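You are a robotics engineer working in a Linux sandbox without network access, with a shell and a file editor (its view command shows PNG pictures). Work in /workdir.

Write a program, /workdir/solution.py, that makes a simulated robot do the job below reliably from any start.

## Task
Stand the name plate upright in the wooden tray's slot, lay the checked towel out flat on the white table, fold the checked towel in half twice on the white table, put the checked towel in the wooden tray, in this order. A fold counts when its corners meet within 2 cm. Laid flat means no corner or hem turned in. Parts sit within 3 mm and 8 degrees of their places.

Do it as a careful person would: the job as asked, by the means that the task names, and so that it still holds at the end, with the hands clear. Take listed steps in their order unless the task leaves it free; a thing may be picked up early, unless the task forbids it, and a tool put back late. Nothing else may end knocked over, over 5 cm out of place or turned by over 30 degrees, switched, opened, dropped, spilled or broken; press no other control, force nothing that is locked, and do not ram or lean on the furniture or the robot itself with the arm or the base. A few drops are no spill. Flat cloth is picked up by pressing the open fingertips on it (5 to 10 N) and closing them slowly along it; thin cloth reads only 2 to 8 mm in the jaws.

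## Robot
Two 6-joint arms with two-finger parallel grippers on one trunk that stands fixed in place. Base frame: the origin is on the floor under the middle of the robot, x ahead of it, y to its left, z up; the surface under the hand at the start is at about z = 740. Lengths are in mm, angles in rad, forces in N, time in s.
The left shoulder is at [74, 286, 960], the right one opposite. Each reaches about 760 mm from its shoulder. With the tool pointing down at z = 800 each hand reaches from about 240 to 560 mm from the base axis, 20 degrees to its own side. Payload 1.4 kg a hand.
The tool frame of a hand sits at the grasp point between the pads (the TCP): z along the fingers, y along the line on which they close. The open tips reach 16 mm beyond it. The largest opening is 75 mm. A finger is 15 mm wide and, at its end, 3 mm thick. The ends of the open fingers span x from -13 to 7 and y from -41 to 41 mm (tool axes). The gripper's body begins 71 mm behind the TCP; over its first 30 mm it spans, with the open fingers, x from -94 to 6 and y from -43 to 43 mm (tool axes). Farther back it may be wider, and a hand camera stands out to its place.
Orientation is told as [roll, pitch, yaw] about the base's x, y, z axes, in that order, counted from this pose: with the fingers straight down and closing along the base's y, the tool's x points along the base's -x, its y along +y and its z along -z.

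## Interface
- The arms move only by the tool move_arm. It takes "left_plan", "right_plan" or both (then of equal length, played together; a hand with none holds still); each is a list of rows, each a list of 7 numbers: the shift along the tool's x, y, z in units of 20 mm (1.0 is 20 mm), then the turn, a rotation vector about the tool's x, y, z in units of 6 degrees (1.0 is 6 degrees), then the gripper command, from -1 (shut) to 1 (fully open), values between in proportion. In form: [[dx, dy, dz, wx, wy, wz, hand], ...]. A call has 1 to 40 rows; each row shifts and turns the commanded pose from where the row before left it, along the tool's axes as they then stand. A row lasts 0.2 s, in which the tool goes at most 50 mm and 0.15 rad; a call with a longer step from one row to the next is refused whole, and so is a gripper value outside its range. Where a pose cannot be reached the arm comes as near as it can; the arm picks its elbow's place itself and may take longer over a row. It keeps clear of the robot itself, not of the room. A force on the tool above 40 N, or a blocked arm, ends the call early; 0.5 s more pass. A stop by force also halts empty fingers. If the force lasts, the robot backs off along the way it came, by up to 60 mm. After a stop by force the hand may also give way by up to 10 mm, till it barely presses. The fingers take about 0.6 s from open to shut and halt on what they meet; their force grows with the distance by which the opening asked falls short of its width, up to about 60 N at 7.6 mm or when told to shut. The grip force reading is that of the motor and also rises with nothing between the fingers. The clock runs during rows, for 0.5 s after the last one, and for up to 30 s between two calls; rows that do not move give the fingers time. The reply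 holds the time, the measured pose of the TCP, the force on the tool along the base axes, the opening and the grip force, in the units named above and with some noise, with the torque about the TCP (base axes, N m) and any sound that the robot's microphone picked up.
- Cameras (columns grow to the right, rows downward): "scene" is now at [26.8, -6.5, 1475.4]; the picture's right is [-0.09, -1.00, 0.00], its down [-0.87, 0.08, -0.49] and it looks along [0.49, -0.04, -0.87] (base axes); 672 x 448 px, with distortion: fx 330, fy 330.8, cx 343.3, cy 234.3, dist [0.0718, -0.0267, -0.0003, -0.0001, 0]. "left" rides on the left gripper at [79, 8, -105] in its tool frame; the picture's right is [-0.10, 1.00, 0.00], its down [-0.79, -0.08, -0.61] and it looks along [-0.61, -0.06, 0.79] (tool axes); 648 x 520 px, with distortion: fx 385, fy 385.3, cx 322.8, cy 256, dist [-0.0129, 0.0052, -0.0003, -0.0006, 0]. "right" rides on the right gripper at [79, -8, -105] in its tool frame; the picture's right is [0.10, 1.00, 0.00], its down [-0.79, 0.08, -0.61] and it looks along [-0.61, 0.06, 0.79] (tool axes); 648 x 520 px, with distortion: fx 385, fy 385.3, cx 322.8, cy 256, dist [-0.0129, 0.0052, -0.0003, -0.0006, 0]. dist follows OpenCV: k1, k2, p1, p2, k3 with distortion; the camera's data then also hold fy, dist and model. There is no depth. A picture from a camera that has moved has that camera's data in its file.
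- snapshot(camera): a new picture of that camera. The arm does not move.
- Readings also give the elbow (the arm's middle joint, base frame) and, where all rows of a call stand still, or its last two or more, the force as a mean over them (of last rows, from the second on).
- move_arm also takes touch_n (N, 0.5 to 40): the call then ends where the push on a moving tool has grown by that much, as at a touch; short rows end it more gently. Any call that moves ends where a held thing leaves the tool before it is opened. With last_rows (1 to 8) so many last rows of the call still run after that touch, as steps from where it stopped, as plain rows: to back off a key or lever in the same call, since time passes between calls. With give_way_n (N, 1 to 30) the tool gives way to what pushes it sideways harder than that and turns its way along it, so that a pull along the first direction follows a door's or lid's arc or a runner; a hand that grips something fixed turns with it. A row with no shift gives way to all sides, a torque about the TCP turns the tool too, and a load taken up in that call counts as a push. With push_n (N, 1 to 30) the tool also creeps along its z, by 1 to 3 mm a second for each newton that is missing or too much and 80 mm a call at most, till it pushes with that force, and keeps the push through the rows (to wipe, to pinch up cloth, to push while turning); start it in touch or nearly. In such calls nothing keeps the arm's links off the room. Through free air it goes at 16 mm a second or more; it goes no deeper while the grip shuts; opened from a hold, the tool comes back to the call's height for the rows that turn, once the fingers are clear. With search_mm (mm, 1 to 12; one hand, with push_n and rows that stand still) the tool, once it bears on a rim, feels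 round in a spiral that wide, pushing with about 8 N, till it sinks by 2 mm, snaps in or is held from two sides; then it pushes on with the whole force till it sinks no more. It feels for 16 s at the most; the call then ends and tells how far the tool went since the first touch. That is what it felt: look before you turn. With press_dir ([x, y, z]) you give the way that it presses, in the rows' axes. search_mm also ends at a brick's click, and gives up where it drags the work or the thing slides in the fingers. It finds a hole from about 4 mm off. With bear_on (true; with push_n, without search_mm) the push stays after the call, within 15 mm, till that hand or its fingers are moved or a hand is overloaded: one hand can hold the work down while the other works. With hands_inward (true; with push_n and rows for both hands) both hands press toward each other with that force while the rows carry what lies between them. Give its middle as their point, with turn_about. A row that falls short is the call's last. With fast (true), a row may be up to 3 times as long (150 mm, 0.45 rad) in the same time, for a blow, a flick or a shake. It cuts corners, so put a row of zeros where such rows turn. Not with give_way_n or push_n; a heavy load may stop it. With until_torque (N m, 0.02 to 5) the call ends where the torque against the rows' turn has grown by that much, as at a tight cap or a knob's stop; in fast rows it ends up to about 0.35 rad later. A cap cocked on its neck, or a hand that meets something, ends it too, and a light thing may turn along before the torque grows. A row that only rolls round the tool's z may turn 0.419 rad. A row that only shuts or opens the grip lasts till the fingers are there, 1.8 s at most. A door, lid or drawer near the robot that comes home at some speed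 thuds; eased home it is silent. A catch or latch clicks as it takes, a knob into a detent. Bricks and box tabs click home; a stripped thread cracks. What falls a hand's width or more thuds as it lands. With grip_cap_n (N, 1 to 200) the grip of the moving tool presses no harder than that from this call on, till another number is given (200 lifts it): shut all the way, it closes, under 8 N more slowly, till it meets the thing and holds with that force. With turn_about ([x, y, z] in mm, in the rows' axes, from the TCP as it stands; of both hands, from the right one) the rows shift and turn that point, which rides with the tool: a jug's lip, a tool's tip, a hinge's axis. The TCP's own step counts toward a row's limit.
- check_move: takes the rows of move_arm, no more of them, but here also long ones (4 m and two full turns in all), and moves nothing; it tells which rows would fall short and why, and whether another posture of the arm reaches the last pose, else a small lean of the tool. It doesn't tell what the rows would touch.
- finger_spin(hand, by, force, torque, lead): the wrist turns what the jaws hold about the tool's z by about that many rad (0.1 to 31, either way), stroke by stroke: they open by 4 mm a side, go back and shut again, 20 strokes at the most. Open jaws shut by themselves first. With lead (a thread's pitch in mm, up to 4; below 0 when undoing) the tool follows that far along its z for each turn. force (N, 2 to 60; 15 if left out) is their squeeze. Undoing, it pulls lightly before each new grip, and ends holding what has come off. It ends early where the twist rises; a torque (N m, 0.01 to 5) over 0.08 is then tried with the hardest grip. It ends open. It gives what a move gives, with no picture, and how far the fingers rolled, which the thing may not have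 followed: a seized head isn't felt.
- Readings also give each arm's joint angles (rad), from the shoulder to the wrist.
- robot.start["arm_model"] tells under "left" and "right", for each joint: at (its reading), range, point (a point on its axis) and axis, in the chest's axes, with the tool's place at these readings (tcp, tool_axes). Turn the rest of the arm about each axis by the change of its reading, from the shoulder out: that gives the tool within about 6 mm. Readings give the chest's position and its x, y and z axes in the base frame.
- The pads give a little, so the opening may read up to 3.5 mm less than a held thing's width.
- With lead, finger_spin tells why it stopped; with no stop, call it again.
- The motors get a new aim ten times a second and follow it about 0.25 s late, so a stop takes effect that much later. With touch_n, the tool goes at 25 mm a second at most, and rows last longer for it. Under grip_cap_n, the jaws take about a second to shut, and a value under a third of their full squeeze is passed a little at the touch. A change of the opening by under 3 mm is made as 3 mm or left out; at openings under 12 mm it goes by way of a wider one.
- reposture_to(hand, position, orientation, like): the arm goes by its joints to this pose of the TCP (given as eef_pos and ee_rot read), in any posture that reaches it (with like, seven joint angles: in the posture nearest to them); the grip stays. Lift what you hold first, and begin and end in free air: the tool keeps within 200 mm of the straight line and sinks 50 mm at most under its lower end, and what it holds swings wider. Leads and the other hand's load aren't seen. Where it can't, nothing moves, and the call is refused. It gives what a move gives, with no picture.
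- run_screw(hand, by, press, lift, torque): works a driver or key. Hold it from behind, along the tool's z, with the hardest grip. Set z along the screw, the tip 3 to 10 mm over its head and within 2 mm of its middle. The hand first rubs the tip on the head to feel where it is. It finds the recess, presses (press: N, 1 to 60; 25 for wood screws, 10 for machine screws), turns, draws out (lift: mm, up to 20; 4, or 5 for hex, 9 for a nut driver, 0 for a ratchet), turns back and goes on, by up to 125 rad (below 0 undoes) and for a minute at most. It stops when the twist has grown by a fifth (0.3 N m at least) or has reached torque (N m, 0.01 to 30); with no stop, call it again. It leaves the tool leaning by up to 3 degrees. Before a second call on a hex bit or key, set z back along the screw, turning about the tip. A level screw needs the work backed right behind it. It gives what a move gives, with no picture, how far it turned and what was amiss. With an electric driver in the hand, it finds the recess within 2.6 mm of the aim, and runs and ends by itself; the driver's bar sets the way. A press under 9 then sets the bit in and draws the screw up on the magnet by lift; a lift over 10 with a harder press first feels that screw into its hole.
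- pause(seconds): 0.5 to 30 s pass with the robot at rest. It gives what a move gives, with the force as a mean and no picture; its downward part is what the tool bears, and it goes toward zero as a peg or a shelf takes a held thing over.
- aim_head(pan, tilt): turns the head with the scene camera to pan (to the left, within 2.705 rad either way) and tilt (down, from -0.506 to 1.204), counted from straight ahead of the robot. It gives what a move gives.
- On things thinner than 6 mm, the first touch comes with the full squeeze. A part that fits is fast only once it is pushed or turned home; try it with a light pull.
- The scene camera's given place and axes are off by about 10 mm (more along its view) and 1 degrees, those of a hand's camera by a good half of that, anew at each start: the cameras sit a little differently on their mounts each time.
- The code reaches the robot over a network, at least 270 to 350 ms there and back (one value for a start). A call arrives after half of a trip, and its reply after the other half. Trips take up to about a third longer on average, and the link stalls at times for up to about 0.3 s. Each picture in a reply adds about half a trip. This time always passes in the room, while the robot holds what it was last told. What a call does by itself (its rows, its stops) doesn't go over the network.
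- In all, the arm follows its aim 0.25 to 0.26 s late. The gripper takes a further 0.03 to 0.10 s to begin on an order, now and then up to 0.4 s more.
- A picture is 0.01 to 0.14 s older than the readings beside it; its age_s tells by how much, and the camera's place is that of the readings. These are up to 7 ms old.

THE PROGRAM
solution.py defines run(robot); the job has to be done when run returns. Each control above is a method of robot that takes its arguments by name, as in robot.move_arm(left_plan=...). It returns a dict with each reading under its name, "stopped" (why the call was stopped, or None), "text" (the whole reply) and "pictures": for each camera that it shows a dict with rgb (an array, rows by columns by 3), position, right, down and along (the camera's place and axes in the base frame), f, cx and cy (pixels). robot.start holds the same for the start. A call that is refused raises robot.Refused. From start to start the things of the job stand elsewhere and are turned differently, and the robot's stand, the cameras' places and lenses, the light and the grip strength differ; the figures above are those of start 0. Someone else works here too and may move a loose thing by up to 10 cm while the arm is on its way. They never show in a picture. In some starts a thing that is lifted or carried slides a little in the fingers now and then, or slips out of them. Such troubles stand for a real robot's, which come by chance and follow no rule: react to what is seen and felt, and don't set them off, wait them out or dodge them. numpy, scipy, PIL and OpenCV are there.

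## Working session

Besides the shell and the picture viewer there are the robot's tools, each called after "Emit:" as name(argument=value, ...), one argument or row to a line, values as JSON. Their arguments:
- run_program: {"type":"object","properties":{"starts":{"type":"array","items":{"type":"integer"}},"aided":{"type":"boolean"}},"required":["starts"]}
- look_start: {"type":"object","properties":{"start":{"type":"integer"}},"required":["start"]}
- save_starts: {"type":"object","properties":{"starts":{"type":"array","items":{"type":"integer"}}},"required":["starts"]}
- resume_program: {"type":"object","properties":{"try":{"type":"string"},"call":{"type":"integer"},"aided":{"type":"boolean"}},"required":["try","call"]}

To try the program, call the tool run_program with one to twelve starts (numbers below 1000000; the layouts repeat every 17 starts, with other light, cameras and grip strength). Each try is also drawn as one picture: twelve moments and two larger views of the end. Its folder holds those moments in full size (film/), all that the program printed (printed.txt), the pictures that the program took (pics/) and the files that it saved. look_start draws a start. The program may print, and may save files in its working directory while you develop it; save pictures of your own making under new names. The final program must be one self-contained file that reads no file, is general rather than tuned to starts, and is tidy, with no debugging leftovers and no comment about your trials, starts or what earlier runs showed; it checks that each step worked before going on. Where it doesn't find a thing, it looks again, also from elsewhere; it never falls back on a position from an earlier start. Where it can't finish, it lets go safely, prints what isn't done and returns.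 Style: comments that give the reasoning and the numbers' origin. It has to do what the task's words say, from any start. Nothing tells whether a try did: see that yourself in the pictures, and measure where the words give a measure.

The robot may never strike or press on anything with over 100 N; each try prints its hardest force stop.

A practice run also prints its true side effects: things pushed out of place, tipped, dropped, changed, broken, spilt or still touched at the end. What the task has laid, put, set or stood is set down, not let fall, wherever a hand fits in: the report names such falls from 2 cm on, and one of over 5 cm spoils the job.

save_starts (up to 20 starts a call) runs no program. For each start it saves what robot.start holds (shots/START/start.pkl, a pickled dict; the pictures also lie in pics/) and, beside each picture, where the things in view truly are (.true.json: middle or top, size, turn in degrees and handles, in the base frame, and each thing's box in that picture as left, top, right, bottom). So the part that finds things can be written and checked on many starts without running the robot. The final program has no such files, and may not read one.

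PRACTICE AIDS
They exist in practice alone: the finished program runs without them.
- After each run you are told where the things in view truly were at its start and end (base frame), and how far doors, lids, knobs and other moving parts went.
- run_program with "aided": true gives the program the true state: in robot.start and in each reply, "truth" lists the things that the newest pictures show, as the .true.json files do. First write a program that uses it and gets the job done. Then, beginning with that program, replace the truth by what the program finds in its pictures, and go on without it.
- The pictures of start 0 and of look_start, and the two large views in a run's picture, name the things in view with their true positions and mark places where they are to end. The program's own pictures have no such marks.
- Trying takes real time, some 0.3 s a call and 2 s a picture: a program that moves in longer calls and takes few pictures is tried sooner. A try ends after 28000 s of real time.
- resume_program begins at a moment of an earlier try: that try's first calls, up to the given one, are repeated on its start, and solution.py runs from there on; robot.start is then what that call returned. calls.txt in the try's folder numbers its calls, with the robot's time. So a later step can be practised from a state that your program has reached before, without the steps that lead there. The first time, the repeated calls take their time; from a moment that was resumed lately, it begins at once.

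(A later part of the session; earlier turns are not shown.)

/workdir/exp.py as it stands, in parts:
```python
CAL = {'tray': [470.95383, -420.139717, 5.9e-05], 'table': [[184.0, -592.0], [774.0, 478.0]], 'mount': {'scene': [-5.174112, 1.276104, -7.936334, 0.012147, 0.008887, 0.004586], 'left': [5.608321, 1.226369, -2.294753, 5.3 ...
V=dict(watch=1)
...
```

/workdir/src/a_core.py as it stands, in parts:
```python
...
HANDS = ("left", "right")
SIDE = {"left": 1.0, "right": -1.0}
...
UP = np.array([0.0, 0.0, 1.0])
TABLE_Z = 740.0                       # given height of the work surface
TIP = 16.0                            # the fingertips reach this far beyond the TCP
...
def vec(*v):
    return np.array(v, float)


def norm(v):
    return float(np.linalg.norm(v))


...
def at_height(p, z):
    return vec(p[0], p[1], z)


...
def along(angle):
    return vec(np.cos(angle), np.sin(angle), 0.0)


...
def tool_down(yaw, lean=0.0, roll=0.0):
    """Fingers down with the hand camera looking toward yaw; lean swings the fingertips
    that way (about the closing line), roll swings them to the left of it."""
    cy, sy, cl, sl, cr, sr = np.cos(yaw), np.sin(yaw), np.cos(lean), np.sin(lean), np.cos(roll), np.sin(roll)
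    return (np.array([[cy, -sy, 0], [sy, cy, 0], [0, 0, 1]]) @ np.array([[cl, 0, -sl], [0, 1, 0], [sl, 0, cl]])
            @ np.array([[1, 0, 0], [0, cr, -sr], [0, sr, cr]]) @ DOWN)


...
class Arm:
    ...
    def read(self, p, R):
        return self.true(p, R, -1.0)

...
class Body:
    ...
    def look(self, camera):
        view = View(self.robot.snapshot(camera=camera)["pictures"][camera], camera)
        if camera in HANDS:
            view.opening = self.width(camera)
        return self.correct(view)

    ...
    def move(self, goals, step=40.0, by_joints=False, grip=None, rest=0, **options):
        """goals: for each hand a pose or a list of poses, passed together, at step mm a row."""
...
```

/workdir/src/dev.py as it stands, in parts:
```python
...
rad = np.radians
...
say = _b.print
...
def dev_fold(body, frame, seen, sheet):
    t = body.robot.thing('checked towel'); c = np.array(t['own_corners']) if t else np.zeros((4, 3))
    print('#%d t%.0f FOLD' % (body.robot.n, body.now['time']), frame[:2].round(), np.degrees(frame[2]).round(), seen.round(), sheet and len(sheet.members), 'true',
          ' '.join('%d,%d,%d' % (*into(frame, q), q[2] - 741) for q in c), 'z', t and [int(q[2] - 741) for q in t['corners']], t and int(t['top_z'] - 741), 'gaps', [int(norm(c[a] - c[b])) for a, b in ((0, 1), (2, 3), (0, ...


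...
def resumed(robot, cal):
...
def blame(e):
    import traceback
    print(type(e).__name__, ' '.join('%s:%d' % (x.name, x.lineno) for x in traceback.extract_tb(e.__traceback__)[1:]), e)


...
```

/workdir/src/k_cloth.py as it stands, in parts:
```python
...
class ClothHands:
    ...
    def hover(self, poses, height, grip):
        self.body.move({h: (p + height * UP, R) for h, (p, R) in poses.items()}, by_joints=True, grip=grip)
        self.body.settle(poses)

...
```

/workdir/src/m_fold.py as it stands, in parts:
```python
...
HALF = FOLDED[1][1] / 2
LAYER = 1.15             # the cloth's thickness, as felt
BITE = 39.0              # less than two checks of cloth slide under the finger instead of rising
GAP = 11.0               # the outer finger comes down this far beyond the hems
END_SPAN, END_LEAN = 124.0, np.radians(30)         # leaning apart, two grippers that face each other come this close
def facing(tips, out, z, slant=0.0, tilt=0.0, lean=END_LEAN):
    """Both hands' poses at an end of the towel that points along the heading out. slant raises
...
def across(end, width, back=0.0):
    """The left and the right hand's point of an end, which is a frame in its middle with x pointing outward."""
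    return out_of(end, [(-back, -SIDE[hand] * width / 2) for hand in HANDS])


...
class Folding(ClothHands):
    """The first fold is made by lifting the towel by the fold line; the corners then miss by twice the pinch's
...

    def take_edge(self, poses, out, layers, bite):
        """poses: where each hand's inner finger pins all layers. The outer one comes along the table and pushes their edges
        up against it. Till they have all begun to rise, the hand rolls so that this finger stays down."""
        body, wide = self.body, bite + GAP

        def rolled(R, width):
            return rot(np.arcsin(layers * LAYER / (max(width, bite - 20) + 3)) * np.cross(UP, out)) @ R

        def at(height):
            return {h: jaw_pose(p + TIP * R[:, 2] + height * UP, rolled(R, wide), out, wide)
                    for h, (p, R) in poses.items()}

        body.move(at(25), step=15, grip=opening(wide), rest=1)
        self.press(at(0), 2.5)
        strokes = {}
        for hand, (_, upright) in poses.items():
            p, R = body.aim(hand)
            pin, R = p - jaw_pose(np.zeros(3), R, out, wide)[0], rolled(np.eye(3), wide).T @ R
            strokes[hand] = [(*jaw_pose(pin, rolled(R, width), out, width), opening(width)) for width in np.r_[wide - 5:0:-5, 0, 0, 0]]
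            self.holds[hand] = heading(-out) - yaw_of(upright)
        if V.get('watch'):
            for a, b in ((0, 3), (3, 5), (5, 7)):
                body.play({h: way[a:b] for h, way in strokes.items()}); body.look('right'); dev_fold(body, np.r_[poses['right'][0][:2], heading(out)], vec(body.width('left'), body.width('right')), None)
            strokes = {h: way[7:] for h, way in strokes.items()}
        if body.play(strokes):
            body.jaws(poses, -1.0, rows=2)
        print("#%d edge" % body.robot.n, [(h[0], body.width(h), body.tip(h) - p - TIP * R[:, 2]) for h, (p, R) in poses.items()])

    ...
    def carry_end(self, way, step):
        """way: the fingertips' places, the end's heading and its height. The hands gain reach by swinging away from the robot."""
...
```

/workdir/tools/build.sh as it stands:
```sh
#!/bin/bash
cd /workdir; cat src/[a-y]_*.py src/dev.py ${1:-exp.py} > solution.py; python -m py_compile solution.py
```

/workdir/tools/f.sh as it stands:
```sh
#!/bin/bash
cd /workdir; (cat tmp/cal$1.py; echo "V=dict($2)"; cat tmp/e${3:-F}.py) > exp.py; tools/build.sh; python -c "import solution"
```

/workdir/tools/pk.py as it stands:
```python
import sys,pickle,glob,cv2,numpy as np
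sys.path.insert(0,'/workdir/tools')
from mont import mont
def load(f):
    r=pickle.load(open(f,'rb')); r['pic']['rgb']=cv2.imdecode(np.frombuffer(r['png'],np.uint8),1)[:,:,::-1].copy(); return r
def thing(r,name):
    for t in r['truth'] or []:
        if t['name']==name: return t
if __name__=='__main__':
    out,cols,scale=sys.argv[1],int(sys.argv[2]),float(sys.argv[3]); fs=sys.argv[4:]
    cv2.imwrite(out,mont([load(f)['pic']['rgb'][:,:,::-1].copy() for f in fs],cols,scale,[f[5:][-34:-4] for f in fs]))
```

```bash
cd /workdir && cat src/a_core.py
```

```text
from collections import namedtuple

import numpy as np
import cv2
from scipy import ndimage, optimize
from scipy.spatial.transform import Rotation

HANDS = ("left", "right")
SIDE = {"left": 1.0, "right": -1.0}
OTHER = {"left": "right", "right": "left"}
UP = np.array([0.0, 0.0, 1.0])
TABLE_Z = 740.0                       # given height of the work surface
TIP = 16.0                            # the fingertips reach this far beyond the TCP
OPEN_MM = 75.0
DOWN = np.diag([-1.0, 1.0, -1.0])     # tool axes at roll = pitch = yaw = 0
HAND_HULL = np.array([(x, y, z) for y in (-50, 50) for x, z in ((-94, -71), (6, -71), (50, -90), (100, -100))])  # body, camera


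class Trouble(Exception):
    """A step cannot be done."""


# ---------------------------------------------------------------- geometry

def vec(*v):
    return np.array(v, float)


def norm(v):
    return float(np.linalg.norm(v))


def unit(v):
    return np.asarray(v, float) / max(norm(v), 1e-9)


def at_height(p, z):
    return vec(p[0], p[1], z)


def heading(v):
    return float(np.arctan2(v[1], v[0]))


def along(angle):
    return vec(np.cos(angle), np.sin(angle), 0.0)


def wrap(angle, period=2 * np.pi):
    return (angle + period / 2) % period - period / 2


def rot(v):
    return Rotation.from_rotvec(v).as_matrix()


def rotvec(R):
    return Rotation.from_matrix(R).as_rotvec()


def tool_down(yaw, lean=0.0, roll=0.0):
    """Fingers down with the hand camera looking toward yaw; lean swings the fingertips
    that way (about the closing line), roll swings them to the left of it."""
    cy, sy, cl, sl, cr, sr = np.cos(yaw), np.sin(yaw), np.cos(lean), np.sin(lean), np.cos(roll), np.sin(roll)
    return (np.array([[cy, -sy, 0], [sy, cy, 0], [0, 0, 1]]) @ np.array([[cl, 0, -sl], [0, 1, 0], [sl, 0, cl]])
            @ np.array([[1, 0, 0], [0, cr, -sr], [0, sr, cr]]) @ DOWN)


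# ---------------------------------------------------------------- arm kinematics

class Arm:
    """Closed-form kinematics; the lengths and limits are taken from the robot's arm_model.
    Joints here: azimuth, shoulder, elbow, wrist pitch, wrist side tilt, roll."""

    def __init__(self, model, chest):
        point, axis = np.array(model["point"]) + chest, np.array(model["axis"])
        at, limits = np.array(model["at"]), np.array(model["range"])
        self.base = at_height(point[0], point[1][2])
        self.offset = norm(point[1] - self.base)
        self.upper, self.fore = norm(point[3] - point[1]), norm(point[4] - point[3])
        self.crank = at[1] + at[3] - np.arccos((point[4] - point[3])[2] / self.fore)
        wrist = point[6] + axis[6] * ((point[5] - point[6]) @ axis[6])
        self.link = norm(wrist - point[4])
        self.tcp = np.array(model["tool_axes"]) @ (np.array(model["tcp"]) + chest - wrist)
        self.limits = np.array([[-2.5, 2.5], limits[1], limits[3], limits[4],
                                limits[5] - np.pi / 2, limits[6]])
        self.error = np.zeros(6)
        self.floor = lambda points: TABLE_Z          # how high the things under these points are

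    def points(self, q):
        """Shoulder, elbow, wrist pitch joint and wrist centre."""
        out = along(q[0])
        pts = [self.base + self.offset * out]
        for length, a in ((self.upper, q[1]), (self.fore, q[1] + q[2] - self.crank),
                          (self.link, q[1] + q[2] + q[3])):
            pts.append(pts[-1] + length * (out * np.sin(a) + UP * np.cos(a)))
        return pts

    def pose(self, q):
        R = self.axes(q[0], q[1] + q[2] + q[3], q[4], q[5])
        return self.points(q)[3] + R @ self.tcp, R

    @staticmethod
    def axes(azimuth, pitch, side, roll):
        return rot(UP * azimuth) @ Rotation.from_euler("YXZ", [pitch, side, roll]).as_matrix()

    def angles(self, p, R):
        """The inverse of axes."""
        azimuth = heading(p - R @ self.tcp - self.base)
        c, s = np.cos(azimuth), np.sin(azimuth)
        M = np.array([[c, s, 0], [-s, c, 0], [0, 0, 1]]) @ R
        return vec(azimuth, np.arctan2(M[0, 2], M[2, 2]) % (2 * np.pi),
                   -np.arcsin(np.clip(M[1, 2], -1, 1)), np.arctan2(M[1, 0], M[1, 1]))

    def true(self, p, R, sign=1.0):
        """Where the hand is when it reads (p, R): each joint's reading is off by a steady angle."""
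        q = self.joints(p, R)
        return (p, R) if q is None else self.pose(q + sign * self.error)

    def read(self, p, R):
        return self.true(p, R, -1.0)

    def joints(self, p, R):
        """The elbow-up solution, or None beyond the arm's length."""
        w = p - R @ self.tcp - self.base
        azimuth, pitch, side, roll = self.angles(p, R)
        r = np.hypot(w[0], w[1]) - self.offset - self.link * np.sin(pitch)
        z = w[2] - self.link * np.cos(pitch)
        bend = (r * r + z * z - self.upper ** 2 - self.fore ** 2) / (2 * self.upper * self.fore)
        if abs(bend) >= 1:
            return None
        bend = np.arccos(bend)
        shoulder = np.arctan2(r, z) - np.arctan2(self.fore * np.sin(bend), self.upper + self.fore * np.cos(bend))
        elbow = bend + self.crank
        return vec(azimuth, shoulder, elbow, pitch - shoulder - elbow, side, roll)

    def margin(self, p, R):
        """Rad left to the nearest joint limit; a nearly straight elbow counts as one."""
        q = self.joints(p, R)
        if q is None:
            return -1.0
        q = q - self.error
        return float(min((q - self.limits[:, 0]).min(), (self.limits[:, 1] - q).min(),
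                         q[2] - self.crank - 0.3))

    def fits(self, p, R, margin=0.1):
        hull = p + HAND_HULL @ R.T
        return (hull[:, 2] - self.floor(hull)).min() > 12 and self.margin(p, R) > margin

    def reach(self, tip, yaw, lean=0.0, on_table=False, slew=90):
        """The pose with the fingertips at tip that is nearest to the wished lean and yaw, slew degrees off at the
        most. On the table both tips must be level, and beyond 38 degrees of lean the camera would touch."""
        leans = np.arange(-22, 39, 4) if on_table else np.arange(-10, 91, 8)
        rolls = [0] if on_table else np.arange(-60, 61, 10)
        grid = np.radians([(t, l, r) for t in np.arange(-slew, slew + 1, 5 if on_table else 10) for l in leans for r in rolls])
        grid = np.vstack([[0, lean, 0], grid])
        cost = (9 if on_table else 1) * grid[:, 0] ** 2 + (grid[:, 1] - lean) ** 2 + 1.5 * grid[:, 2] ** 2
        for turn, tilt, roll in grid[np.argsort(cost, kind="stable")]:
            R = tool_down(yaw + turn, tilt, roll)
            p = tip - TIP * R[:, 2]
            if self.fits(p, R) and (not on_table or self.margin(p + 60 * UP, R) > 0.05):
                return p, R
        return None

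    def hold(self, tip, yaw, swing=0.0):
        """The same for a hand that carries cloth. It swings its fingers away from the robot, as wished or to
        gain reach, if possible about the base's y, which doesn't twist a hem held between both hands."""
        outward = heading(tip - self.base)
        grid = np.array([(tilt, share * outward, turn) for tilt in np.radians(np.arange(-35, 100, 5))
                         for share in (0, 0.35, 0.7, 1) for turn in np.radians(np.arange(-180, 180, 15))])
        cost = 0.3 * (grid[:, 0] - swing) ** 2 + 2 * (grid[:, 1] * np.sin(grid[:, 0])) ** 2 + grid[:, 2] ** 2
        for tilt, way, turn in grid[np.argsort(cost, kind="stable")]:
            R = rot(tilt * along(way - np.pi / 2)) @ tool_down(yaw + turn)
            p = tip - TIP * R[:, 2]
            if self.fits(p, R, 0.12):
                return p, R
        return None


# ---------------------------------------------------------------- cameras

class View:
    """A picture with the pinhole model of its camera (R: right, down, along as columns)."""

    def __init__(self, picture, camera="scene"):
        self.camera, self.tool, self.opening = camera, None, OPEN_MM
        self.rgb = np.ascontiguousarray(picture["rgb"][:, :, :3]).astype(np.uint8)
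        self.K = np.array([[picture["f"], 0, picture["cx"]],
                           [0, picture.get("fy", picture["f"]), picture["cy"]], [0, 0, 1.0]])
        self.dist = np.array(picture.get("dist", np.zeros(5)), float)
        axes = np.array([picture["right"], picture["down"], picture["along"]], float).T
        self.R = Rotation.from_matrix(axes).as_matrix()
        self.p = np.array(picture["position"], float)
        self.given = self.p, self.R

    def hues(self, blur=0.8):
        """log(R/G) and log(G/B): shadows hardly change these."""
        f = cv2.GaussianBlur(self.rgb.astype(np.float32), (0, 0), blur) + 4
        return np.log(f[..., 0] / f[..., 1]), np.log(f[..., 1] / f[..., 2])

    def hidden(self):
        """The pixels that a hand camera's own fingers and gripper cover, with a margin."""
        mask = np.zeros(self.rgb.shape[:2], np.uint8)
        if self.tool is not None:
            p, R = self.tool
            for side in (-1, 1):
                finger = [(x, side * (self.opening / 2 + y), z) for x, y, z in
                          ((7, 0, 16), (7, 3, 16), (-13, 0, 16), (7, 27, -50), (-50, 0, -60), (7, 0, -75), (7, 20, -75))]
                cv2.fillConvexPoly(mask, cv2.convexHull(self.project(p + finger @ R.T).astype(np.int32)), 1)
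            mask[int(self.project(p + R @ vec(6, 0, -64))[1]):] = 1
        return cv2.dilate(mask, np.ones((13, 13), np.uint8)) > 0

    def inside(self, pixels, margin=0):
        rows, columns = self.rgb.shape[:2]
        return ((pixels >= margin) & (pixels <= vec(columns - 1, rows - 1) - margin)).all(-1)

    def project(self, points):
        points = np.asarray(points, float)
        c = (points - self.p) @ self.R
        depth = np.maximum(c[..., 2], 1e-3)
        x, y = c[..., 0] / depth, c[..., 1] / depth
        r2 = np.minimum(x * x + y * y, 2.2)       # the lens polynomial holds only within the picture
        k1, k2, p1, p2, k3 = self.dist[:5]
        gain = 1 + r2 * (k1 + r2 * (k2 + r2 * k3))
        u = x * gain + 2 * p1 * x * y + p2 * (r2 + 2 * x * x)
        v = y * gain + p1 * (r2 + 2 * y * y) + 2 * p2 * x * y
        return np.stack([self.K[0, 0] * u + self.K[0, 2], self.K[1, 1] * v + self.K[1, 2]], -1)

    def rays(self, pixels):
        pixels = np.asarray(pixels, float)
        flat = cv2.undistortPoints(pixels.reshape(-1, 1, 2), self.K, self.dist).reshape(-1, 2)
        d = np.c_[flat, np.ones(len(flat))] @ self.R.T
        return (d / np.linalg.norm(d, axis=1, keepdims=True)).reshape(pixels.shape[:-1] + (3,))

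    def on_level(self, pixels, z):
        d = self.rays(pixels)
        return self.p + d * ((z - self.p[2]) / np.minimum(d[..., 2], -1e-3))[..., None]


# ---------------------------------------------------------------- motion

ROW_MM, ROW_RAD = 20.0, np.radians(6.0)      # the units of a move_arm row


class Body:
    """Moves the arms to poses in the base frame. Rows are relative, so the commanded pose
    (aim) is kept here; it differs from the measured one when a hand presses on something."""

    def __init__(self, robot):
        self.robot, self.now = robot, robot.start
        chest = np.array(self.now["chest position"], float)
        self.arm = {h: Arm(robot.start["arm_model"][h], chest) for h in HANDS}
        self.grip = {h: 1.0 for h in HANDS}
        self.told = {h: self.reading(h) for h in HANDS}
        self.mount = {camera: np.zeros(6) for camera in ("scene",) + HANDS}    # shift and turn, camera axes
        self.seat = {}                                                         # hand cameras, tool axes
        for hand in HANDS:
            view, (p, R) = View(robot.start["pictures"][hand]), self.reading(hand)
            self.seat[hand] = R.T @ (view.p - p), R.T @ view.R

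    def reading(self, hand):
        R = Rotation.from_euler("xyz", self.now[hand + "_ee_rot"]).as_matrix() @ DOWN
        return np.array(self.now[hand + "_eef_pos"], float), R

    def pose(self, hand):
        return self.arm[hand].true(*self.reading(hand))

    def aim(self, hand):
        return self.arm[hand].true(*self.told[hand])

    def tip(self, hand):
        p, R = self.pose(hand)
        return p + TIP * R[:, 2]

    def width(self, hand):
        return float(self.now[hand + "_grip_width"])

    def look(self, camera):
        view = View(self.robot.snapshot(camera=camera)["pictures"][camera], camera)
        if camera in HANDS:
            view.opening = self.width(camera)
        return self.correct(view)

    def correct(self, view):
        """Puts the view's camera where it truly is; a hand's view also gets the tool's pose."""
        p, R = view.given
        if view.camera in HANDS:
            shift, turn = self.seat[view.camera]
            view.tool = self.arm[view.camera].true(p - R @ turn.T @ shift, R @ turn.T)
            p, R = view.tool[0] + view.tool[1] @ shift, view.tool[1] @ turn
        mount = self.mount[view.camera]
        view.p, view.R = p + R @ mount[:3], R @ rot(mount[3:])
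        return view

    def play(self, paths, **options):
        """paths: for each hand a list of (position, axes, grip), one for each row."""
        count = max(len(path) for path in paths.values())
        paths = {h: [(*self.arm[h].read(p, R), grip) for p, R, grip in path] for h, path in paths.items()}
        plans, last = {h: [] for h in paths}, dict(self.told)
        for k in range(count):
            ends = {h: path[min(k, len(path) - 1)] for h, path in paths.items()}
            parts = max(max(norm(p - last[h][0]) / 49, norm(rotvec(last[h][1].T @ R)) / 0.148)
                        for h, (p, R, _) in ends.items())       # a row goes 50 mm and 0.15 rad at the most
            parts /= 3 if options.get("fast") else 1
            for hand, (*end, grip) in ends.items():
                for p, R in self.route(hand, last[hand], end, int(parts) + 1, False):
                    p0, R0 = last[hand]
                    row = np.r_[R0.T @ (p - p0) / ROW_MM, rotvec(R0.T @ R) / ROW_RAD, np.clip(grip, -1, 1)]
                    plans[hand].append([float(x) for x in row])
                    last[hand] = p, R
        for first in range(0, max(map(len, plans.values())), 40):
            part = {hand + "_plan": rows[first:first + 40] for hand, rows in plans.items()}
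            self.now = self.robot.move_arm(**part, **options)
            for hand in plans:
                self.grip[hand] = part[hand + "_plan"][-1][6]
            if self.now["stopped"]:
                break
        stopped = self.now["stopped"]
        for hand, path in paths.items():
            p, R = self.reading(hand)
            astray = norm(p - path[-1][0]) > 35 or norm(rotvec(R.T @ path[-1][1])) > 0.12
            self.told[hand] = (p, R) if self.now["stopped"] or astray else path[-1][:2]
            stopped = stopped or (astray and "fell short")
        return stopped

    def settle(self, hands):
        """For hands in free air. A row that falls a little short ends its call unnoticed, and all later
        rows are off by as much; friction alone leaves 7 mm and 1.2 degrees. An absolute move sets that right."""
        for hand in hands:
            (p, R), (aim, axes) = self.reading(hand), self.told[hand]
            if norm(p - aim) > 9 or norm(rotvec(R.T @ axes)) > 0.025:
                print("  settle", hand[0], "%.0f %.1f" % (norm(p - aim), np.degrees(norm(rotvec(R.T @ axes)))))
                try:
                    self.now = self.robot.reposture_to(
                        hand=hand, position=aim.tolist(), like=list(self.now[hand + "_joint angles"]),
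                        orientation=Rotation.from_matrix(axes @ DOWN).as_euler("xyz").tolist())
                except self.robot.Refused:
                    self.told[hand] = p, R

    def route(self, hand, start, goal, count, by_joints):
        """count poses from start to goal, on a straight line or evenly in the joints."""
        arm = self.arm[hand]
        steps = np.arange(1, count + 1) / count
        if by_joints:
            q0, q1 = arm.joints(*start), arm.joints(*goal)
            if q0 is not None and q1 is not None:
                return [arm.pose(q0 + s * (q1 - q0)) for s in steps]
        turn = rotvec(start[1].T @ goal[1])
        return [(start[0] + s * (goal[0] - start[0]), start[1] @ rot(s * turn)) for s in steps]

    def move(self, goals, step=40.0, by_joints=False, grip=None, rest=0, **options):
        """goals: for each hand a pose or a list of poses, passed together, at step mm a row."""
        goals = {h: g if isinstance(g, list) else [g] for h, g in goals.items()}
        last = {h: self.aim(h) for h in goals}
        paths = {h: [] for h in goals}
        for k in range(max(len(g) for g in goals.values())):
            ends = {h: g[min(k, len(g) - 1)] for h, g in goals.items()}
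            count = 1
            while True:
                legs = {h: self.route(h, last[h], ends[h], count, by_joints) for h in goals}
                over = max(max(norm(b[0] - a[0]) / step, norm(rotvec(a[1].T @ b[1])) / 0.14)
                           for h, leg in legs.items() for a, b in zip([last[h]] + leg, leg))
                if over <= 1.0:
                    break
                count = max(count + 1, int(count * over))
            for h, leg in legs.items():
                paths[h] += [(p, R, self.grip[h] if grip is None else grip) for p, R in leg]
            last = ends
        return self.play({h: path + path[-1:] * rest for h, path in paths.items()}, **options)

    def approach(self, hand, goal, back, distances):
        """Nears goal by way of these distances along back. Friction leaves the hand a few mm off its aim,
        by a lag that changes little while no joint turns back; each step makes up for most of the lag read."""
        self.move({hand: (goal[0] + distances[0] * back, goal[1])}, step=6, rest=1)
        for before, distance in zip(distances, distances[1:]):
            (p, R), (aim, axes) = self.pose(hand), self.aim(hand)
            lag = goal[0] + before * back - p
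            self.move({hand: (aim + 0.75 * lag + (distance - before) * back, goal[1] @ R.T @ axes)}, step=6, rest=1)

    def jaws(self, hands, grip, rows=4, rest=2, **options):
        """Brings the fingers to grip over that many rows while the arms stand still."""
        paths = {}
        for hand in hands:
            values = list(np.linspace(self.grip[hand], grip, rows + 1)[1:]) + [grip] * rest
            paths[hand] = [(*self.aim(hand), g) for g in values]
        return self.play(paths, **options)


def opening(mm):
    """The gripper command for that opening."""
    return 2.0 * mm / OPEN_MM - 1.0
```

```bash
cd /workdir && ls old; grep -n "def take_edge" -A24 old/src_096/m_fold.py; ls runs/089_start5 runs/087_start5 | head -30; grep -h "edge\|   w " runs/08[6-9]_start5/log.txt runs/090_start5/log.txt runs/103_start5/log.txt runs/109_start5/log.txt runs/110_start5/log.txt
```

```text
src_057
src_096
src_098
src_108
runs/087_start5:
cal.pkl
calls.txt
film
film.png
log.txt
pics
printed.txt
s007_left.pkl
s008_right.pkl
s010_left.pkl
s011_right.pkl
s013_left.pkl
s014_right.pkl
s017_scene.pkl
s019_scene.pkl
s021_left.pkl
s022_right.pkl
s024_scene.pkl
s025_left.pkl
s026_right.pkl
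s029_left.pkl
s030_right.pkl
s032_scene.pkl
solution.py

runs/089_start5:
cal.pkl
calls.txt
film
#12 edge [('l', 2.7, array([-3.4,  3.7, -1.1])), ('r', 3.9, array([-2.9,  5.1,  0.5]))]
   w [2.7, 3.9]
   w [2.3, 3.5]
   w [2.3, 3.5]
   w [2.3, 3.5]
   w [2.3, 3.5]
#41 edge [('l', 4.3, array([-4.7,  3.1, -1.3])), ('r', 4.7, array([2.1, 0.9, 0.1]))]
   w [4.3, 2.3]
   w [4.3, 2.3]
   w [4.3, 2.3]
   w [4.3, 2.3]
   w [4.3, 2.3]
   w [4.3, 2.3]
#14 edge [('l', 4.3, array([-2.2, -0.8, -1.1])), ('r', 5.1, array([-0.4,  2.6,  0.4]))]
   w [4.3, 3.1]
   w [4.3, 3.1]
   w [3.9, 3.1]
```

```bash
cd /workdir && grep -n "^V=" runs/08[5-9]_start5/solution.py runs/090_start5/solution.py; grep -n "def take_hems" -A28 runs/087_start5/solution.py; cat runs/087_start5/log.txt | grep -v offset | head -40
```

```text
runs/085_start5/solution.py:2086:V=dict()
runs/086_start5/solution.py:2086:V=dict(v=55)
runs/087_start5/solution.py:2086:V=dict()
runs/088_start5/solution.py:2086:V=dict(tilt=35,z=752,dx=-5,k=1,W=24)
runs/089_start5/solution.py:2086:V=dict(x0=240,x1=620)
runs/090_start5/solution.py:2086:V=dict(x=337)
1902:    def take_hems(self, hand, top, end, layers):
1903-        """One finger pins all layers, the other comes along the table and turns their hems up against it.
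1904-        Returns where the pinning finger stood."""
1905-        body, thick = self.body, layers * LAYER
1906-        spot = Spot(end[:2], end[2], self.azimuth(hand, end[:2]) - SIDE[hand] * 0.3)
1907-        shifts, views = self.match({hand: spot}, top)
1908-        end = self.end_of(views[hand], end + np.r_[shifts[hand], 0], 60, 30)
1909-        out = along(end[2])
1910-        pin = np.r_[out_of(end, (-BITE, 0)), TABLE_Z + thick]
1911-        p, upright = self.pinch_pose(hand, Spot(pin[:2], end[2], spot.inward), 10)
1912-
1913-        def roll(width):         # the pinning finger stands on the stack, the other on the table
1914-            return rot(np.arcsin(thick / (width + 3)) * np.cross(UP, out))
1915-
1916-        def pose(inner, R, width):
1917-            return inner + width / 2 * R[:, 1] * np.sign(R[:, 1] @ out) - TIP * R[:, 2], R
1918-
1919-        wide, R = BITE + GAP, roll(BITE + GAP) @ upright
1920-        self.hover({hand: pose(pin, R, wide)}, 25, opening(wide))
1921-        body.move({hand: [pose(pin + height * UP, R, wide) for height in (10, -self.press_depth(hand, p))]}, step=9, rest=1)
1922-        self.level([hand])
1923-        p, R = body.aim(hand)
1924-        inner, R = p - pose(np.zeros(3), R, wide)[0], roll(BITE) @ roll(wide).T @ R
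1925-        if body.play({hand: [(*pose(inner, R, width), opening(width)) for width in np.r_[wide - 5:0:-5, 0, 0, 0]]}):
1926-            body.jaws([hand], -1.0, rows=2)
1927-        self.holds[hand] = end[2] + np.pi - yaw_of(upright)
1928-        w0 = body.width(hand)
1929-        self.carry({hand: [(pin + 20 * UP - 3 * out, end[2] + np.pi), (pin + 65 * UP - 25 * out, end[2] + np.pi)]}, step=14)
1930-        close = Top(body.look(hand), self.station.table, self.station.tray)
   level l 0.14
   level r -0.24
   level l 0.01
   level r -0.25
   level r 0.03
#11 t378 FOLD [303.  32.] 161.0 [0. 0.] None true -306,154,1 -302,155,0 -38,-71,0 -37,-76,3 gaps [4, 5, 354, 347, 350, 351]
#17 t390 FOLD [0. 0.] 0.0 [0. 0.] None true 305,69,15 285,65,10 277,74,418 275,79,421 gaps [21, 6, 407, 408, 404, 411]
#19 t397 FOLD [0. 0.] 0.0 [0. 0.] None true 294,80,0 282,71,0 553,74,183 551,79,186 gaps [15, 6, 317, 327, 317, 327]
#24 t405 FOLD [0. 0.] 0.0 [0. 0.] None true 294,80,0 282,71,0 305,75,8 304,80,12 gaps [15, 6, 15, 24, 14, 26]
#32 t416 FOLD [396.   5.] -0.0 [222. 167.] 24 true -104,75,1 -116,66,0 -95,72,3 -117,77,8 gaps [15, 23, 14, 22, 9, 13]
```

```bash
cd /workdir && sed -n '/^V=dict/,$p' runs/087_start5/solution.py | head -70; cat runs/089_start5/log.txt runs/090_start5/log.txt | grep -v offset
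```

```text
V=dict()
def take2(self, hand, top, end, layers, v=0.0, bite=24.0, gap=11.0, scoop=0.0, side=False):
    body, thick = self.body, layers * LAYER
    far=1 if side else -np.sign(np.sin(end[2]))
    spot = Spot(out_of(end,(0,far*v)), end[2], self.azimuth(hand, end[:2]) - SIDE[hand] * 0.3)
    shifts, views = self.match({hand: spot}, top); end=end + np.r_[shifts[hand], 0]
    if side:
        box=views[hand].extent(end,(-50,far*v-35),(30,far*v+35)); say('edge',box.ravel()); end[:2]=out_of(end,(box[1,0],0))
    else: end = self.end_of(views[hand], end, 60, 30)
    out=along(end[2])
    pin = np.r_[out_of(end, (-bite, far*v)), TABLE_Z + thick]
    p, upright = self.pinch_pose(hand, Spot(pin[:2], end[2], spot.inward), 10)
    def roll(width): return rot(np.arcsin(thick / (width + 3)) * np.cross(UP, out))
    def pose(inner, R, width): return inner + width / 2 * R[:, 1] * np.sign(R[:, 1] @ out) - TIP * R[:, 2], R
    wide, R = bite + gap, roll(bite + gap) @ upright
    self.hover({hand: pose(pin, R, wide)}, 25, opening(wide)); d=self.press_depth(hand, p)
    body.move({hand: [pose(pin + height * UP, R, wide) for height in (10, -d)]}, step=9, rest=1)
    self.level([hand])
    p, R = body.aim(hand)
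    inner, R = p - pose(np.zeros(3), R, wide)[0], roll(bite) @ roll(wide).T @ R
    self.holds[hand] = end[2] + np.pi - yaw_of(upright)
    if not scoop:
        if body.play({hand: [(*pose(inner, R, width), opening(width)) for width in np.r_[wide - 5:0:-5, 0, 0, 0]]}): body.jaws([hand], -1.0, rows=2)
    else:
        w=V.get('w1',15.0)
        body.play({hand: [(*pose(inner, R, width), opening(width)) for width in list(np.linspace(wide,w,5)[1:])+[w,w]]}); body.look(hand); say('w',body.width(hand))
        y=R[:,1]*np.sign(R[:,1]@out); outer=inner+w*y; rows=[]
        for s in np.linspace(0,1,7)[1:]:
            A=rot(s*rad(scoop)*np.cross(UP,out))@R; y=A[:,1]*np.sign(A[:,1]@out)
            o=outer+min(1,1.5*s)*(d-V.get('rest',0))*UP-s*V.get('adv',10)*out
            rows.append((*pose(o-w*y,A,w),opening(w)))
        body.play({hand:rows}); body.look(hand)
        body.play({hand:[(*pose(o-width*y,A,width),opening(width)) for width in (w/2,0,0,0)]})
    say('closed',body.width(hand),body.tip(hand)-pin); body.look(hand)
    return pin,end,upright
def locate(self, hand, top, end):
    spot = Spot(end[:2], end[2], self.azimuth(hand, end[:2]) - SIDE[hand] * 0.3)
    shifts, views = self.match({hand: spot}, top)
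    return self.end_of(views[hand], end + np.r_[shifts[hand], 0], 60, 30)
def lgrip(self, hand, end, layers, v=0.0, bite=24.0, gap=11.0, press=0.0, over=25):
    body, thick = self.body, layers * LAYER
    far=-np.sign(np.sin(end[2])); out=along(end[2])
    pin = np.r_[out_of(end, (-bite, far*v)), TABLE_Z + thick]
    p, upright = self.pinch_pose(hand, Spot(pin[:2], end[2], self.azimuth(hand, end[:2]) - SIDE[hand] * 0.3), 10)
    def roll(width): return rot(np.arcsin(thick / (width + 3)) * np.cross(UP, out))
    def pose(inner, R, width): return inner + width / 2 * R[:, 1] * np.sign(R[:, 1] @ out) - TIP * R[:, 2], R
    wide, R = bite + gap, roll(bite + gap) @ upright
    self.hover({hand: pose(pin, R, wide)}, over, opening(wide)); d=self.press_depth(hand, p)+press
    body.move({hand: [pose(pin + height * UP, R, wide) for height in (10, -d)]}, step=9, rest=1)
    self.level([hand])
    p, R = body.aim(hand)
    inner, R = p - pose(np.zeros(3), R, wide)[0], roll(bite) @ roll(wide).T @ R
    self.holds[hand] = end[2] + np.pi - yaw_of(upright)
    if body.play({hand: [(*pose(inner, R, width), opening(width)) for width in np.r_[wide - 5:0:-5, 0, 0, 0]]}): body.jaws([hand], -1.0, rows=2)
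    say('#%d closed'%body.robot.n,hand,v,body.width(hand),body.tip(hand)-pin); body.look(hand)
    return pin,upright
def drop(self,hand,pin,R,out,rise=40):
    b=self.body; p=pin+3*UP-TIP*R[:,2]
    b.play({hand:[(p,R,-1.0)]*2+[(p,R,opening(w)) for w in (10,20,30,30)]}); del self.holds[hand]
    b.move({hand:(p+rise*UP,R)},step=15); b.look(hand)
def spin(self,hand,frame,goal,yaw0,wide=70,press=-6,thick=4.6,at=(0,0),n=9):
    b=self.body; poses=[]
    for s in np.linspace(0,1,n):
        fr=frame+s*(goal-frame); pose=b.arm[hand].reach(at_height(out_of(fr,at),TABLE_Z+thick),yaw0+s*(goal[2]-frame[2]),0.0,True,0)
        if pose is None: raise Lost('spin %s'%s)
        poses.append(pose)
    say('leans',[int(np.degrees(np.arccos(-R[2,2]))) for p,R in poses])
    self.hover({hand:poses[0]},40,opening(wide))
    p,R=poses[0]; b.move({hand:[(p+10*UP,R),(p-(self.press_depth(hand,p)+press)*UP,R)]},step=9,rest=1)
    self.level([hand]); fix=R.T@b.aim(hand)[1]
#4 t392 FOLD [0. 0.] 0.0 [0. 0.] None true 268,67,15 246,63,10 238,72,418 235,77,421 gaps [22, 6, 407, 408, 404, 411]
#6 t396 FOLD [0. 0.] 0.0 [0. 0.] None true 284,81,1 271,74,0 364,76,358 362,81,362 gaps [14, 6, 369, 369, 365, 373]
#8 t399 FOLD [0. 0.] 0.0 [0. 0.] None true 293,81,0 283,73,0 493,76,277 491,82,281 gaps [12, 7, 343, 347, 341, 349]
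#10 t403 FOLD [0. 0.] 0.0 [0. 0.] None true 314,83,0 305,75,0 617,75,167 614,81,170 gaps [12, 7, 344, 353, 346, 352]
#13 t409 FOLD [0. 0.] 0.0 [0. 0.] None true 314,83,0 305,75,0 370,82,61 369,87,65 gaps [12, 6, 85, 89, 82, 92]
#14 t412 FOLD [0. 0.] 0.0 [0. 0.] None true 313,82,0 304,75,0 343,78,10 345,84,15 gaps [11, 8, 35, 40, 31, 44]
#19 t417 FOLD [0. 0.] 0.0 [0. 0.] None true 313,85,0 304,77,1 321,80,3 321,88,12 gaps [12, 12, 14, 17, 9, 23]
#21 t422 FOLD [423.   6.] -2.0 [223. 167.] 24 true -113,74,0 -121,66,1 -104,69,3 -105,77,12 gaps [12, 12, 14, 17, 9, 23]
#4 t431 FOLD [0. 0.] 0.0 [0. 0.] None true 313,85,0 304,77,1 317,79,2 317,88,4 gaps [12, 9, 6, 13, 7, 17]
#6 t433 FOLD [0. 0.] 0.0 [0. 0.] None true 313,85,1 304,77,0 315,79,3 316,89,3 gaps [12, 10, 5, 11, 6, 17]
#9 t438 FOLD [0. 0.] 0.0 [0. 0.] None true 313,84,1 304,77,0 315,79,3 316,89,5 gaps [11, 10, 7, 11, 5, 17]
#11 t441 FOLD [0. 0.] 0.0 [0. 0.] None true 313,85,1 304,78,0 315,80,3 317,90,5 gaps [11, 10, 7, 11, 5, 18]
```

```bash
cd /workdir && python - <<'E'
s=open('src/m_fold.py').read()
s=s.replace("(max(width, bite - 20) + 3)","(max(width, bite - V.get('rl', 0)) + 3)")
open('src/m_fold.py','w').write(s)
E
tools/f.sh 57_5 "rl=0" H
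```

```text
(no output)
```

Emit:
resume_program(
  try="109_start5",
  call=155,
  aided=true,
)

```text
start 5: the program ran to its end; ended at 378 s after 17 calls; force stops 0; side effects: linen towel is still touched; picture: runs/111_start5/film.png
truly, at the start (base frame, mm): name plate middle [238.0, -357.0, 768.0], turned -58.0 degrees; checked towel middle [447.0, 238.0, 759.0], its own corners [[408.0, 245.0, 741.0], [339.0, 164.0, 770.0], [445.0, 144.0, 741.0], [608.0, 287.0, 741.0]], 30% lying open; white table top [480.0, -55.0, 740.0], turned -90.0 degrees; linen tray top [470.0, -420.0, 746.0], turned -90.0 degrees; wooden tray middle [461.0, -420.0, 755.0], turned -90.0 degrees
truly, at the end (base frame, mm): name plate middle [238.0, -357.0, 768.0], turned -58.0 degrees; checked towel middle [404.0, -3.0, 995.0], its own corners [[392.0, -75.0, 1189.0], [395.0, -68.0, 1185.0], [392.0, -50.0, 767.0], [442.0, -75.0, 787.0]], 5% lying open; white table top [480.0, -55.0, 740.0], turned -90.0 degrees; linen tray top [470.0, -420.0, 746.0], turned -90.0 degrees
{'rl': 0}    miss [-2.3 -2.7]
   miss [-1.9 -0.5]
   level l 0.33
   level r -0.18
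   level l 0.01
   level r -0.10
   level r -0.03
#8 edge [('l', 4.3, array([-1.5, -1. , -0.9])), ('r', 3.1, array([-0.8,  2.8,  0.6]))]
#10 t366 FOLD [332.  -6.] -142.0 [0. 0.] None true -36,75,4 -36,68,0 -436,50,0 -431,51,4 z [9, -1, 0, 0] 20 gaps [7, 6, 396, 400, 400, 395]
   w [4.3, 2.7]
#12 t368 FOLD [332.  -6.] -142.0 [0. 0.] None true -36,76,22 -36,70,18 -436,50,0 -431,51,4 z [9, 17, 18, 0] 37 gaps [7, 6, 396, 400, 401, 395]
   w [4.3, 2.7]
#14 t370 FOLD [332.  -6.] -142.0 [0. 0.] None true -56,77,71 -56,70,66 -436,50,0 -431,51,4 z [9, 66, 67, 0] 85 gaps [8, 6, 381, 386, 387, 380]
   w [4.3, 3.1]
#17 t375 FOLD [0. 0.] 0.0 [0. 0.] None true 392,-75,448 395,-68,444 391,-50,26 433,-77,45 z [454, 459, 45, 39] 462 gaps [8, 53, 405, 418, 422, 400]
```

```bash
cd /workdir && ls runs/111_start5 runs/111_start5/film; cat tools/tipcrop.py; python tools/tipcrop.py 2 runs/111_start5/s0{09,10,12,14,17}_*.pkl
```

```text
runs/111_start5:
cal.pkl
calls.txt
film
film.png
log.txt
pics
printed.txt
s009_left.pkl
s010_right.pkl
s012_right.pkl
s014_right.pkl
s017_right.pkl
solution.py

runs/111_start5/film:
00_346s.png
01_346s.png
02_346s.png
03_346s.png
04_346s.png
05_346s.png
06_366s.png
07_366s.png
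08_366s.png
09_366s.png
10_378s.png
11_378s.png
import sys; sys.path.insert(0,'/workdir/tools')
from pk import *
fs=[f for f in sys.argv[2:] if 'scene' not in f]
cv2.imwrite('/workdir/tmp/a.png',mont([load(f)['pic']['rgb'][60:320,190:470,::-1].copy() for f in fs],int(sys.argv[1]),1.5,[f[5:8]+f[-15:-4] for f in fs]))
```

View /workdir/tmp/a.png

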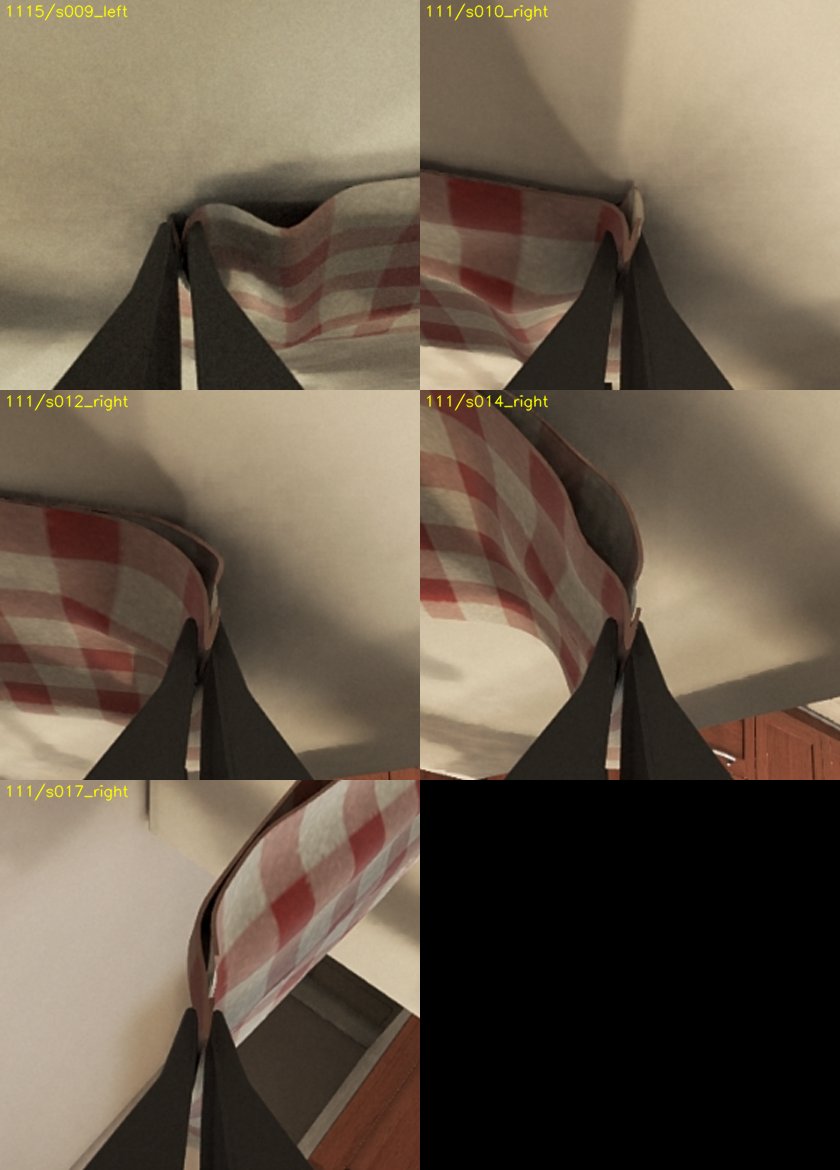

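View /workdir/runs/111_start5/film.png

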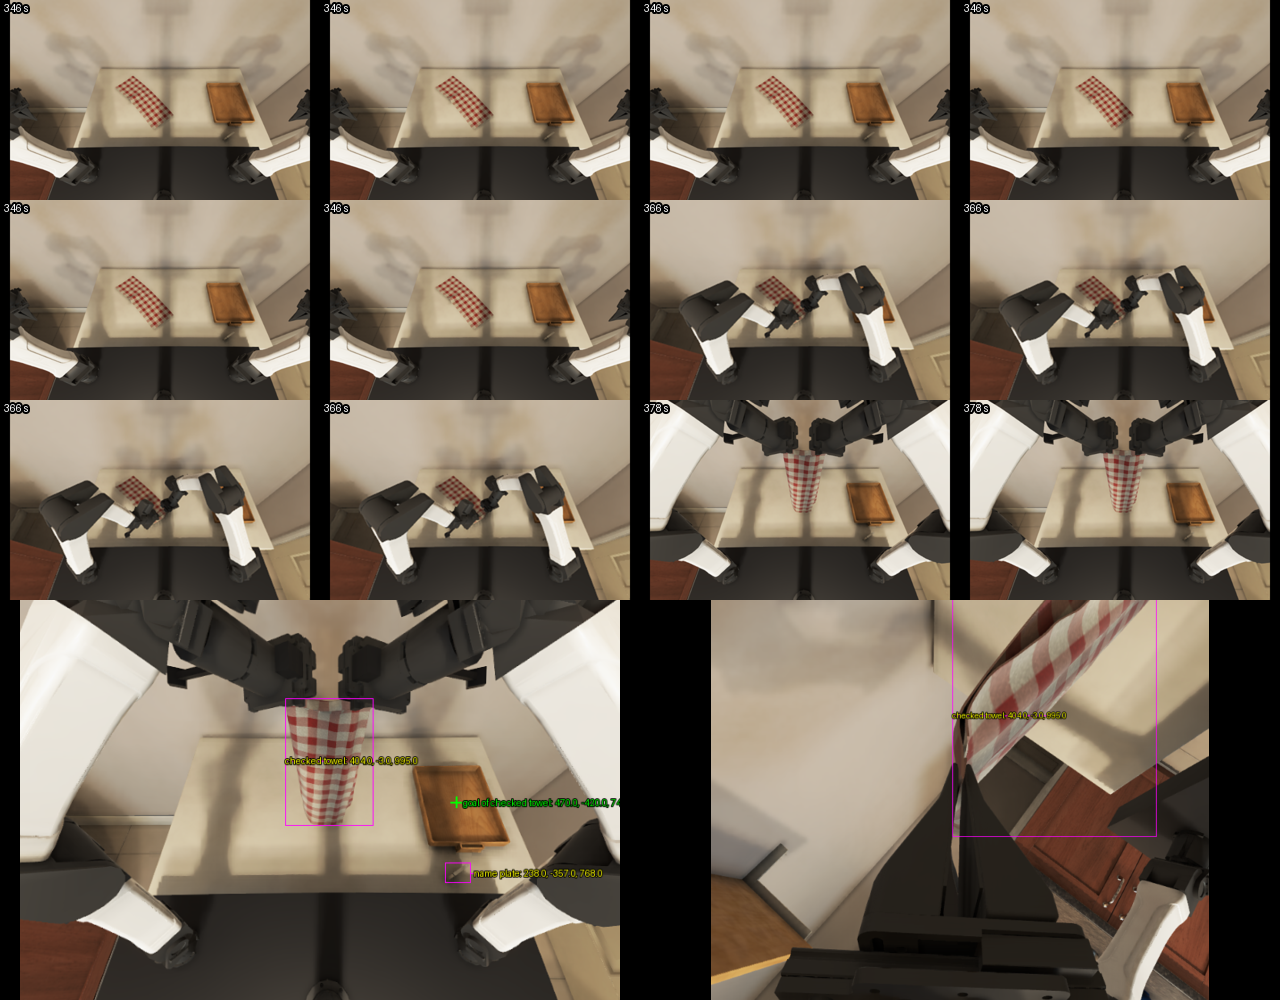

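```bash
cd /workdir && cat > tmp/eH.py <<'E'
def face2(tips,out,z,leans):
    poses={}
    for hand,tip,lean in zip(HANDS,tips,leans):
        R=tool_down(out+SIDE[hand]*np.pi/2,rad(lean)); poses[hand]=at_height(tip,z)-TIP*R[:,2],R
    return poses
def run(robot):
    r,s=resumed(robot,CAL); f=Folding(s); b=s.body
    try:
        end=vec(332,-6,rad(-142)); holds=np.array([(282.4,55.4),(382.,-68.3)]); holds=holds+across(end,END_SPAN-2*HALF)-end[:2]
        holds=holds+np.array(V.get('lat',(0,0)))[:,None]*along(end[2]-np.pi/2)[:2]
        leans=V.get('leans',(30,30))
        f.hover(facing(across(end, 195, 15), end[2], TABLE_Z + 60, lean=np.radians(17)), 0, 1.0)
        out, stack = along(end[2]), TABLE_Z + 2 * LAYER + 3; bite=V.get('bite',BITE)
        tips = holds - bite * out[:2]
        poses=face2(tips,end[2],stack,leans)
        for h,lean in zip(HANDS,leans): poses[h]=(poses[h][0]-UP*(3-3*np.sin(rad(lean))/0.5),poses[h][1])
        if V.get('order'):
            b.move({h:(p+40*UP,R) for h,(p,R) in poses.items()},step=15)
            for h in V['order']:
                f.take_edge({h:poses[h]},out,2,bite,V.get('gap',GAP))
                for c in HANDS: b.look(c)
                dev_fold(b,end,vec(0,0),None)
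        else:
            f.take_edge(poses, out, 2, bite,V.get('gap',GAP))
            for h in HANDS: b.look(h)
            dev_fold(b,end,vec(0,0),None)
        b.move({h:(p+25*UP,R) for h,(p,R) in poses.items()},step=12); b.look('right')
        for z,back in ((70,20),):
            f.carry_end([(tips-back*out[:2], end[2], stack + z)], 12); b.look('right'); dev_fold(b,end,vec(0,0),None)
        sq=-np.pi; span=norm(tips[0]-tips[1])
        f.carry_end([(across(vec(x,0,sq),span),sq,z) for x,z in ((430,950),(400,1190))],25)
        r.pause(seconds=1); b.look('right'); dev_fold(b,vec(0,0,0),vec(0,0),None)
    except Exception as e: blame(e); say('not done', repr(e))
    say(V,''.join(l for l in open('log.txt') if 'offset' not in l and 'level' not in l)[-4500:])
E
python - <<'E'
s=open('src/m_fold.py').read()
s=s.replace("def take_edge(self, poses, out, layers, bite):","def take_edge(self, poses, out, layers, bite, gap=GAP):").replace("self.body, bite + GAP","self.body, bite + gap")
open('src/m_fold.py','w').write(s)
E
tools/f.sh 57_5 "bite=70,gap=4" H
```

```text
(no output)
```

Emit:
resume_program(
  try="109_start5",
  call=155,
  aided=true,
)

```text
start 5: the program ran to its end; ended at 379 s after 17 calls; force stops 0; side effects: linen towel is still touched; picture: runs/112_start5/film.png
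truly, at the start (base frame, mm): name plate middle [238.0, -357.0, 768.0], turned -58.0 degrees; checked towel middle [447.0, 238.0, 759.0], its own corners [[408.0, 245.0, 741.0], [339.0, 164.0, 770.0], [445.0, 144.0, 741.0], [608.0, 287.0, 741.0]], 30% lying open; white table top [480.0, -55.0, 740.0], turned -90.0 degrees; linen tray top [470.0, -420.0, 746.0], turned -90.0 degrees; wooden tray middle [461.0, -420.0, 755.0], turned -90.0 degrees
truly, at the end (base frame, mm): name plate middle [238.0, -357.0, 768.0], turned -58.0 degrees; checked towel middle [403.0, -7.0, 1022.0], its own corners [[387.0, -73.0, 1193.0], [391.0, -69.0, 1186.0], [389.0, -62.0, 798.0], [425.0, -82.0, 818.0]], 5% lying open; linen tray top [470.0, -420.0, 746.0], turned -90.0 degrees
{'bite': 70, 'gap': 4}    miss [-3.2 -2.6]
   miss [-1.4 -0.7]
#8 edge [('l', 3.5, array([-0.8, -0.5, -1.2])), ('r', 3.5, array([-1. ,  2.7,  1.3]))]
#10 t366 FOLD [332.  -6.] -142.0 [0. 0.] None true -66,72,8 -66,68,0 -434,52,0 -430,53,4 z [8, -1, 19, 0] 32 gaps [8, 5, 364, 368, 368, 363]
   w [3.5, 3.5]
#14 t372 FOLD [332.  -6.] -142.0 [0. 0.] None true -88,73,80 -88,68,72 -434,52,0 -429,54,4 z [8, 68, 91, 0] 103 gaps [9, 6, 349, 354, 355, 348]
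   w [3.5, 3.5]
#17 t376 FOLD [0. 0.] 0.0 [0. 0.] None true 387,-73,452 391,-69,445 385,-62,57 420,-82,76 z [464, 472, 76, 68] 472 gaps [9, 44, 377, 388, 395, 370]
```

```bash
cd /workdir && tools/f.sh 57_5 "leans=(38,12)" H
```

```text
(no output)
```

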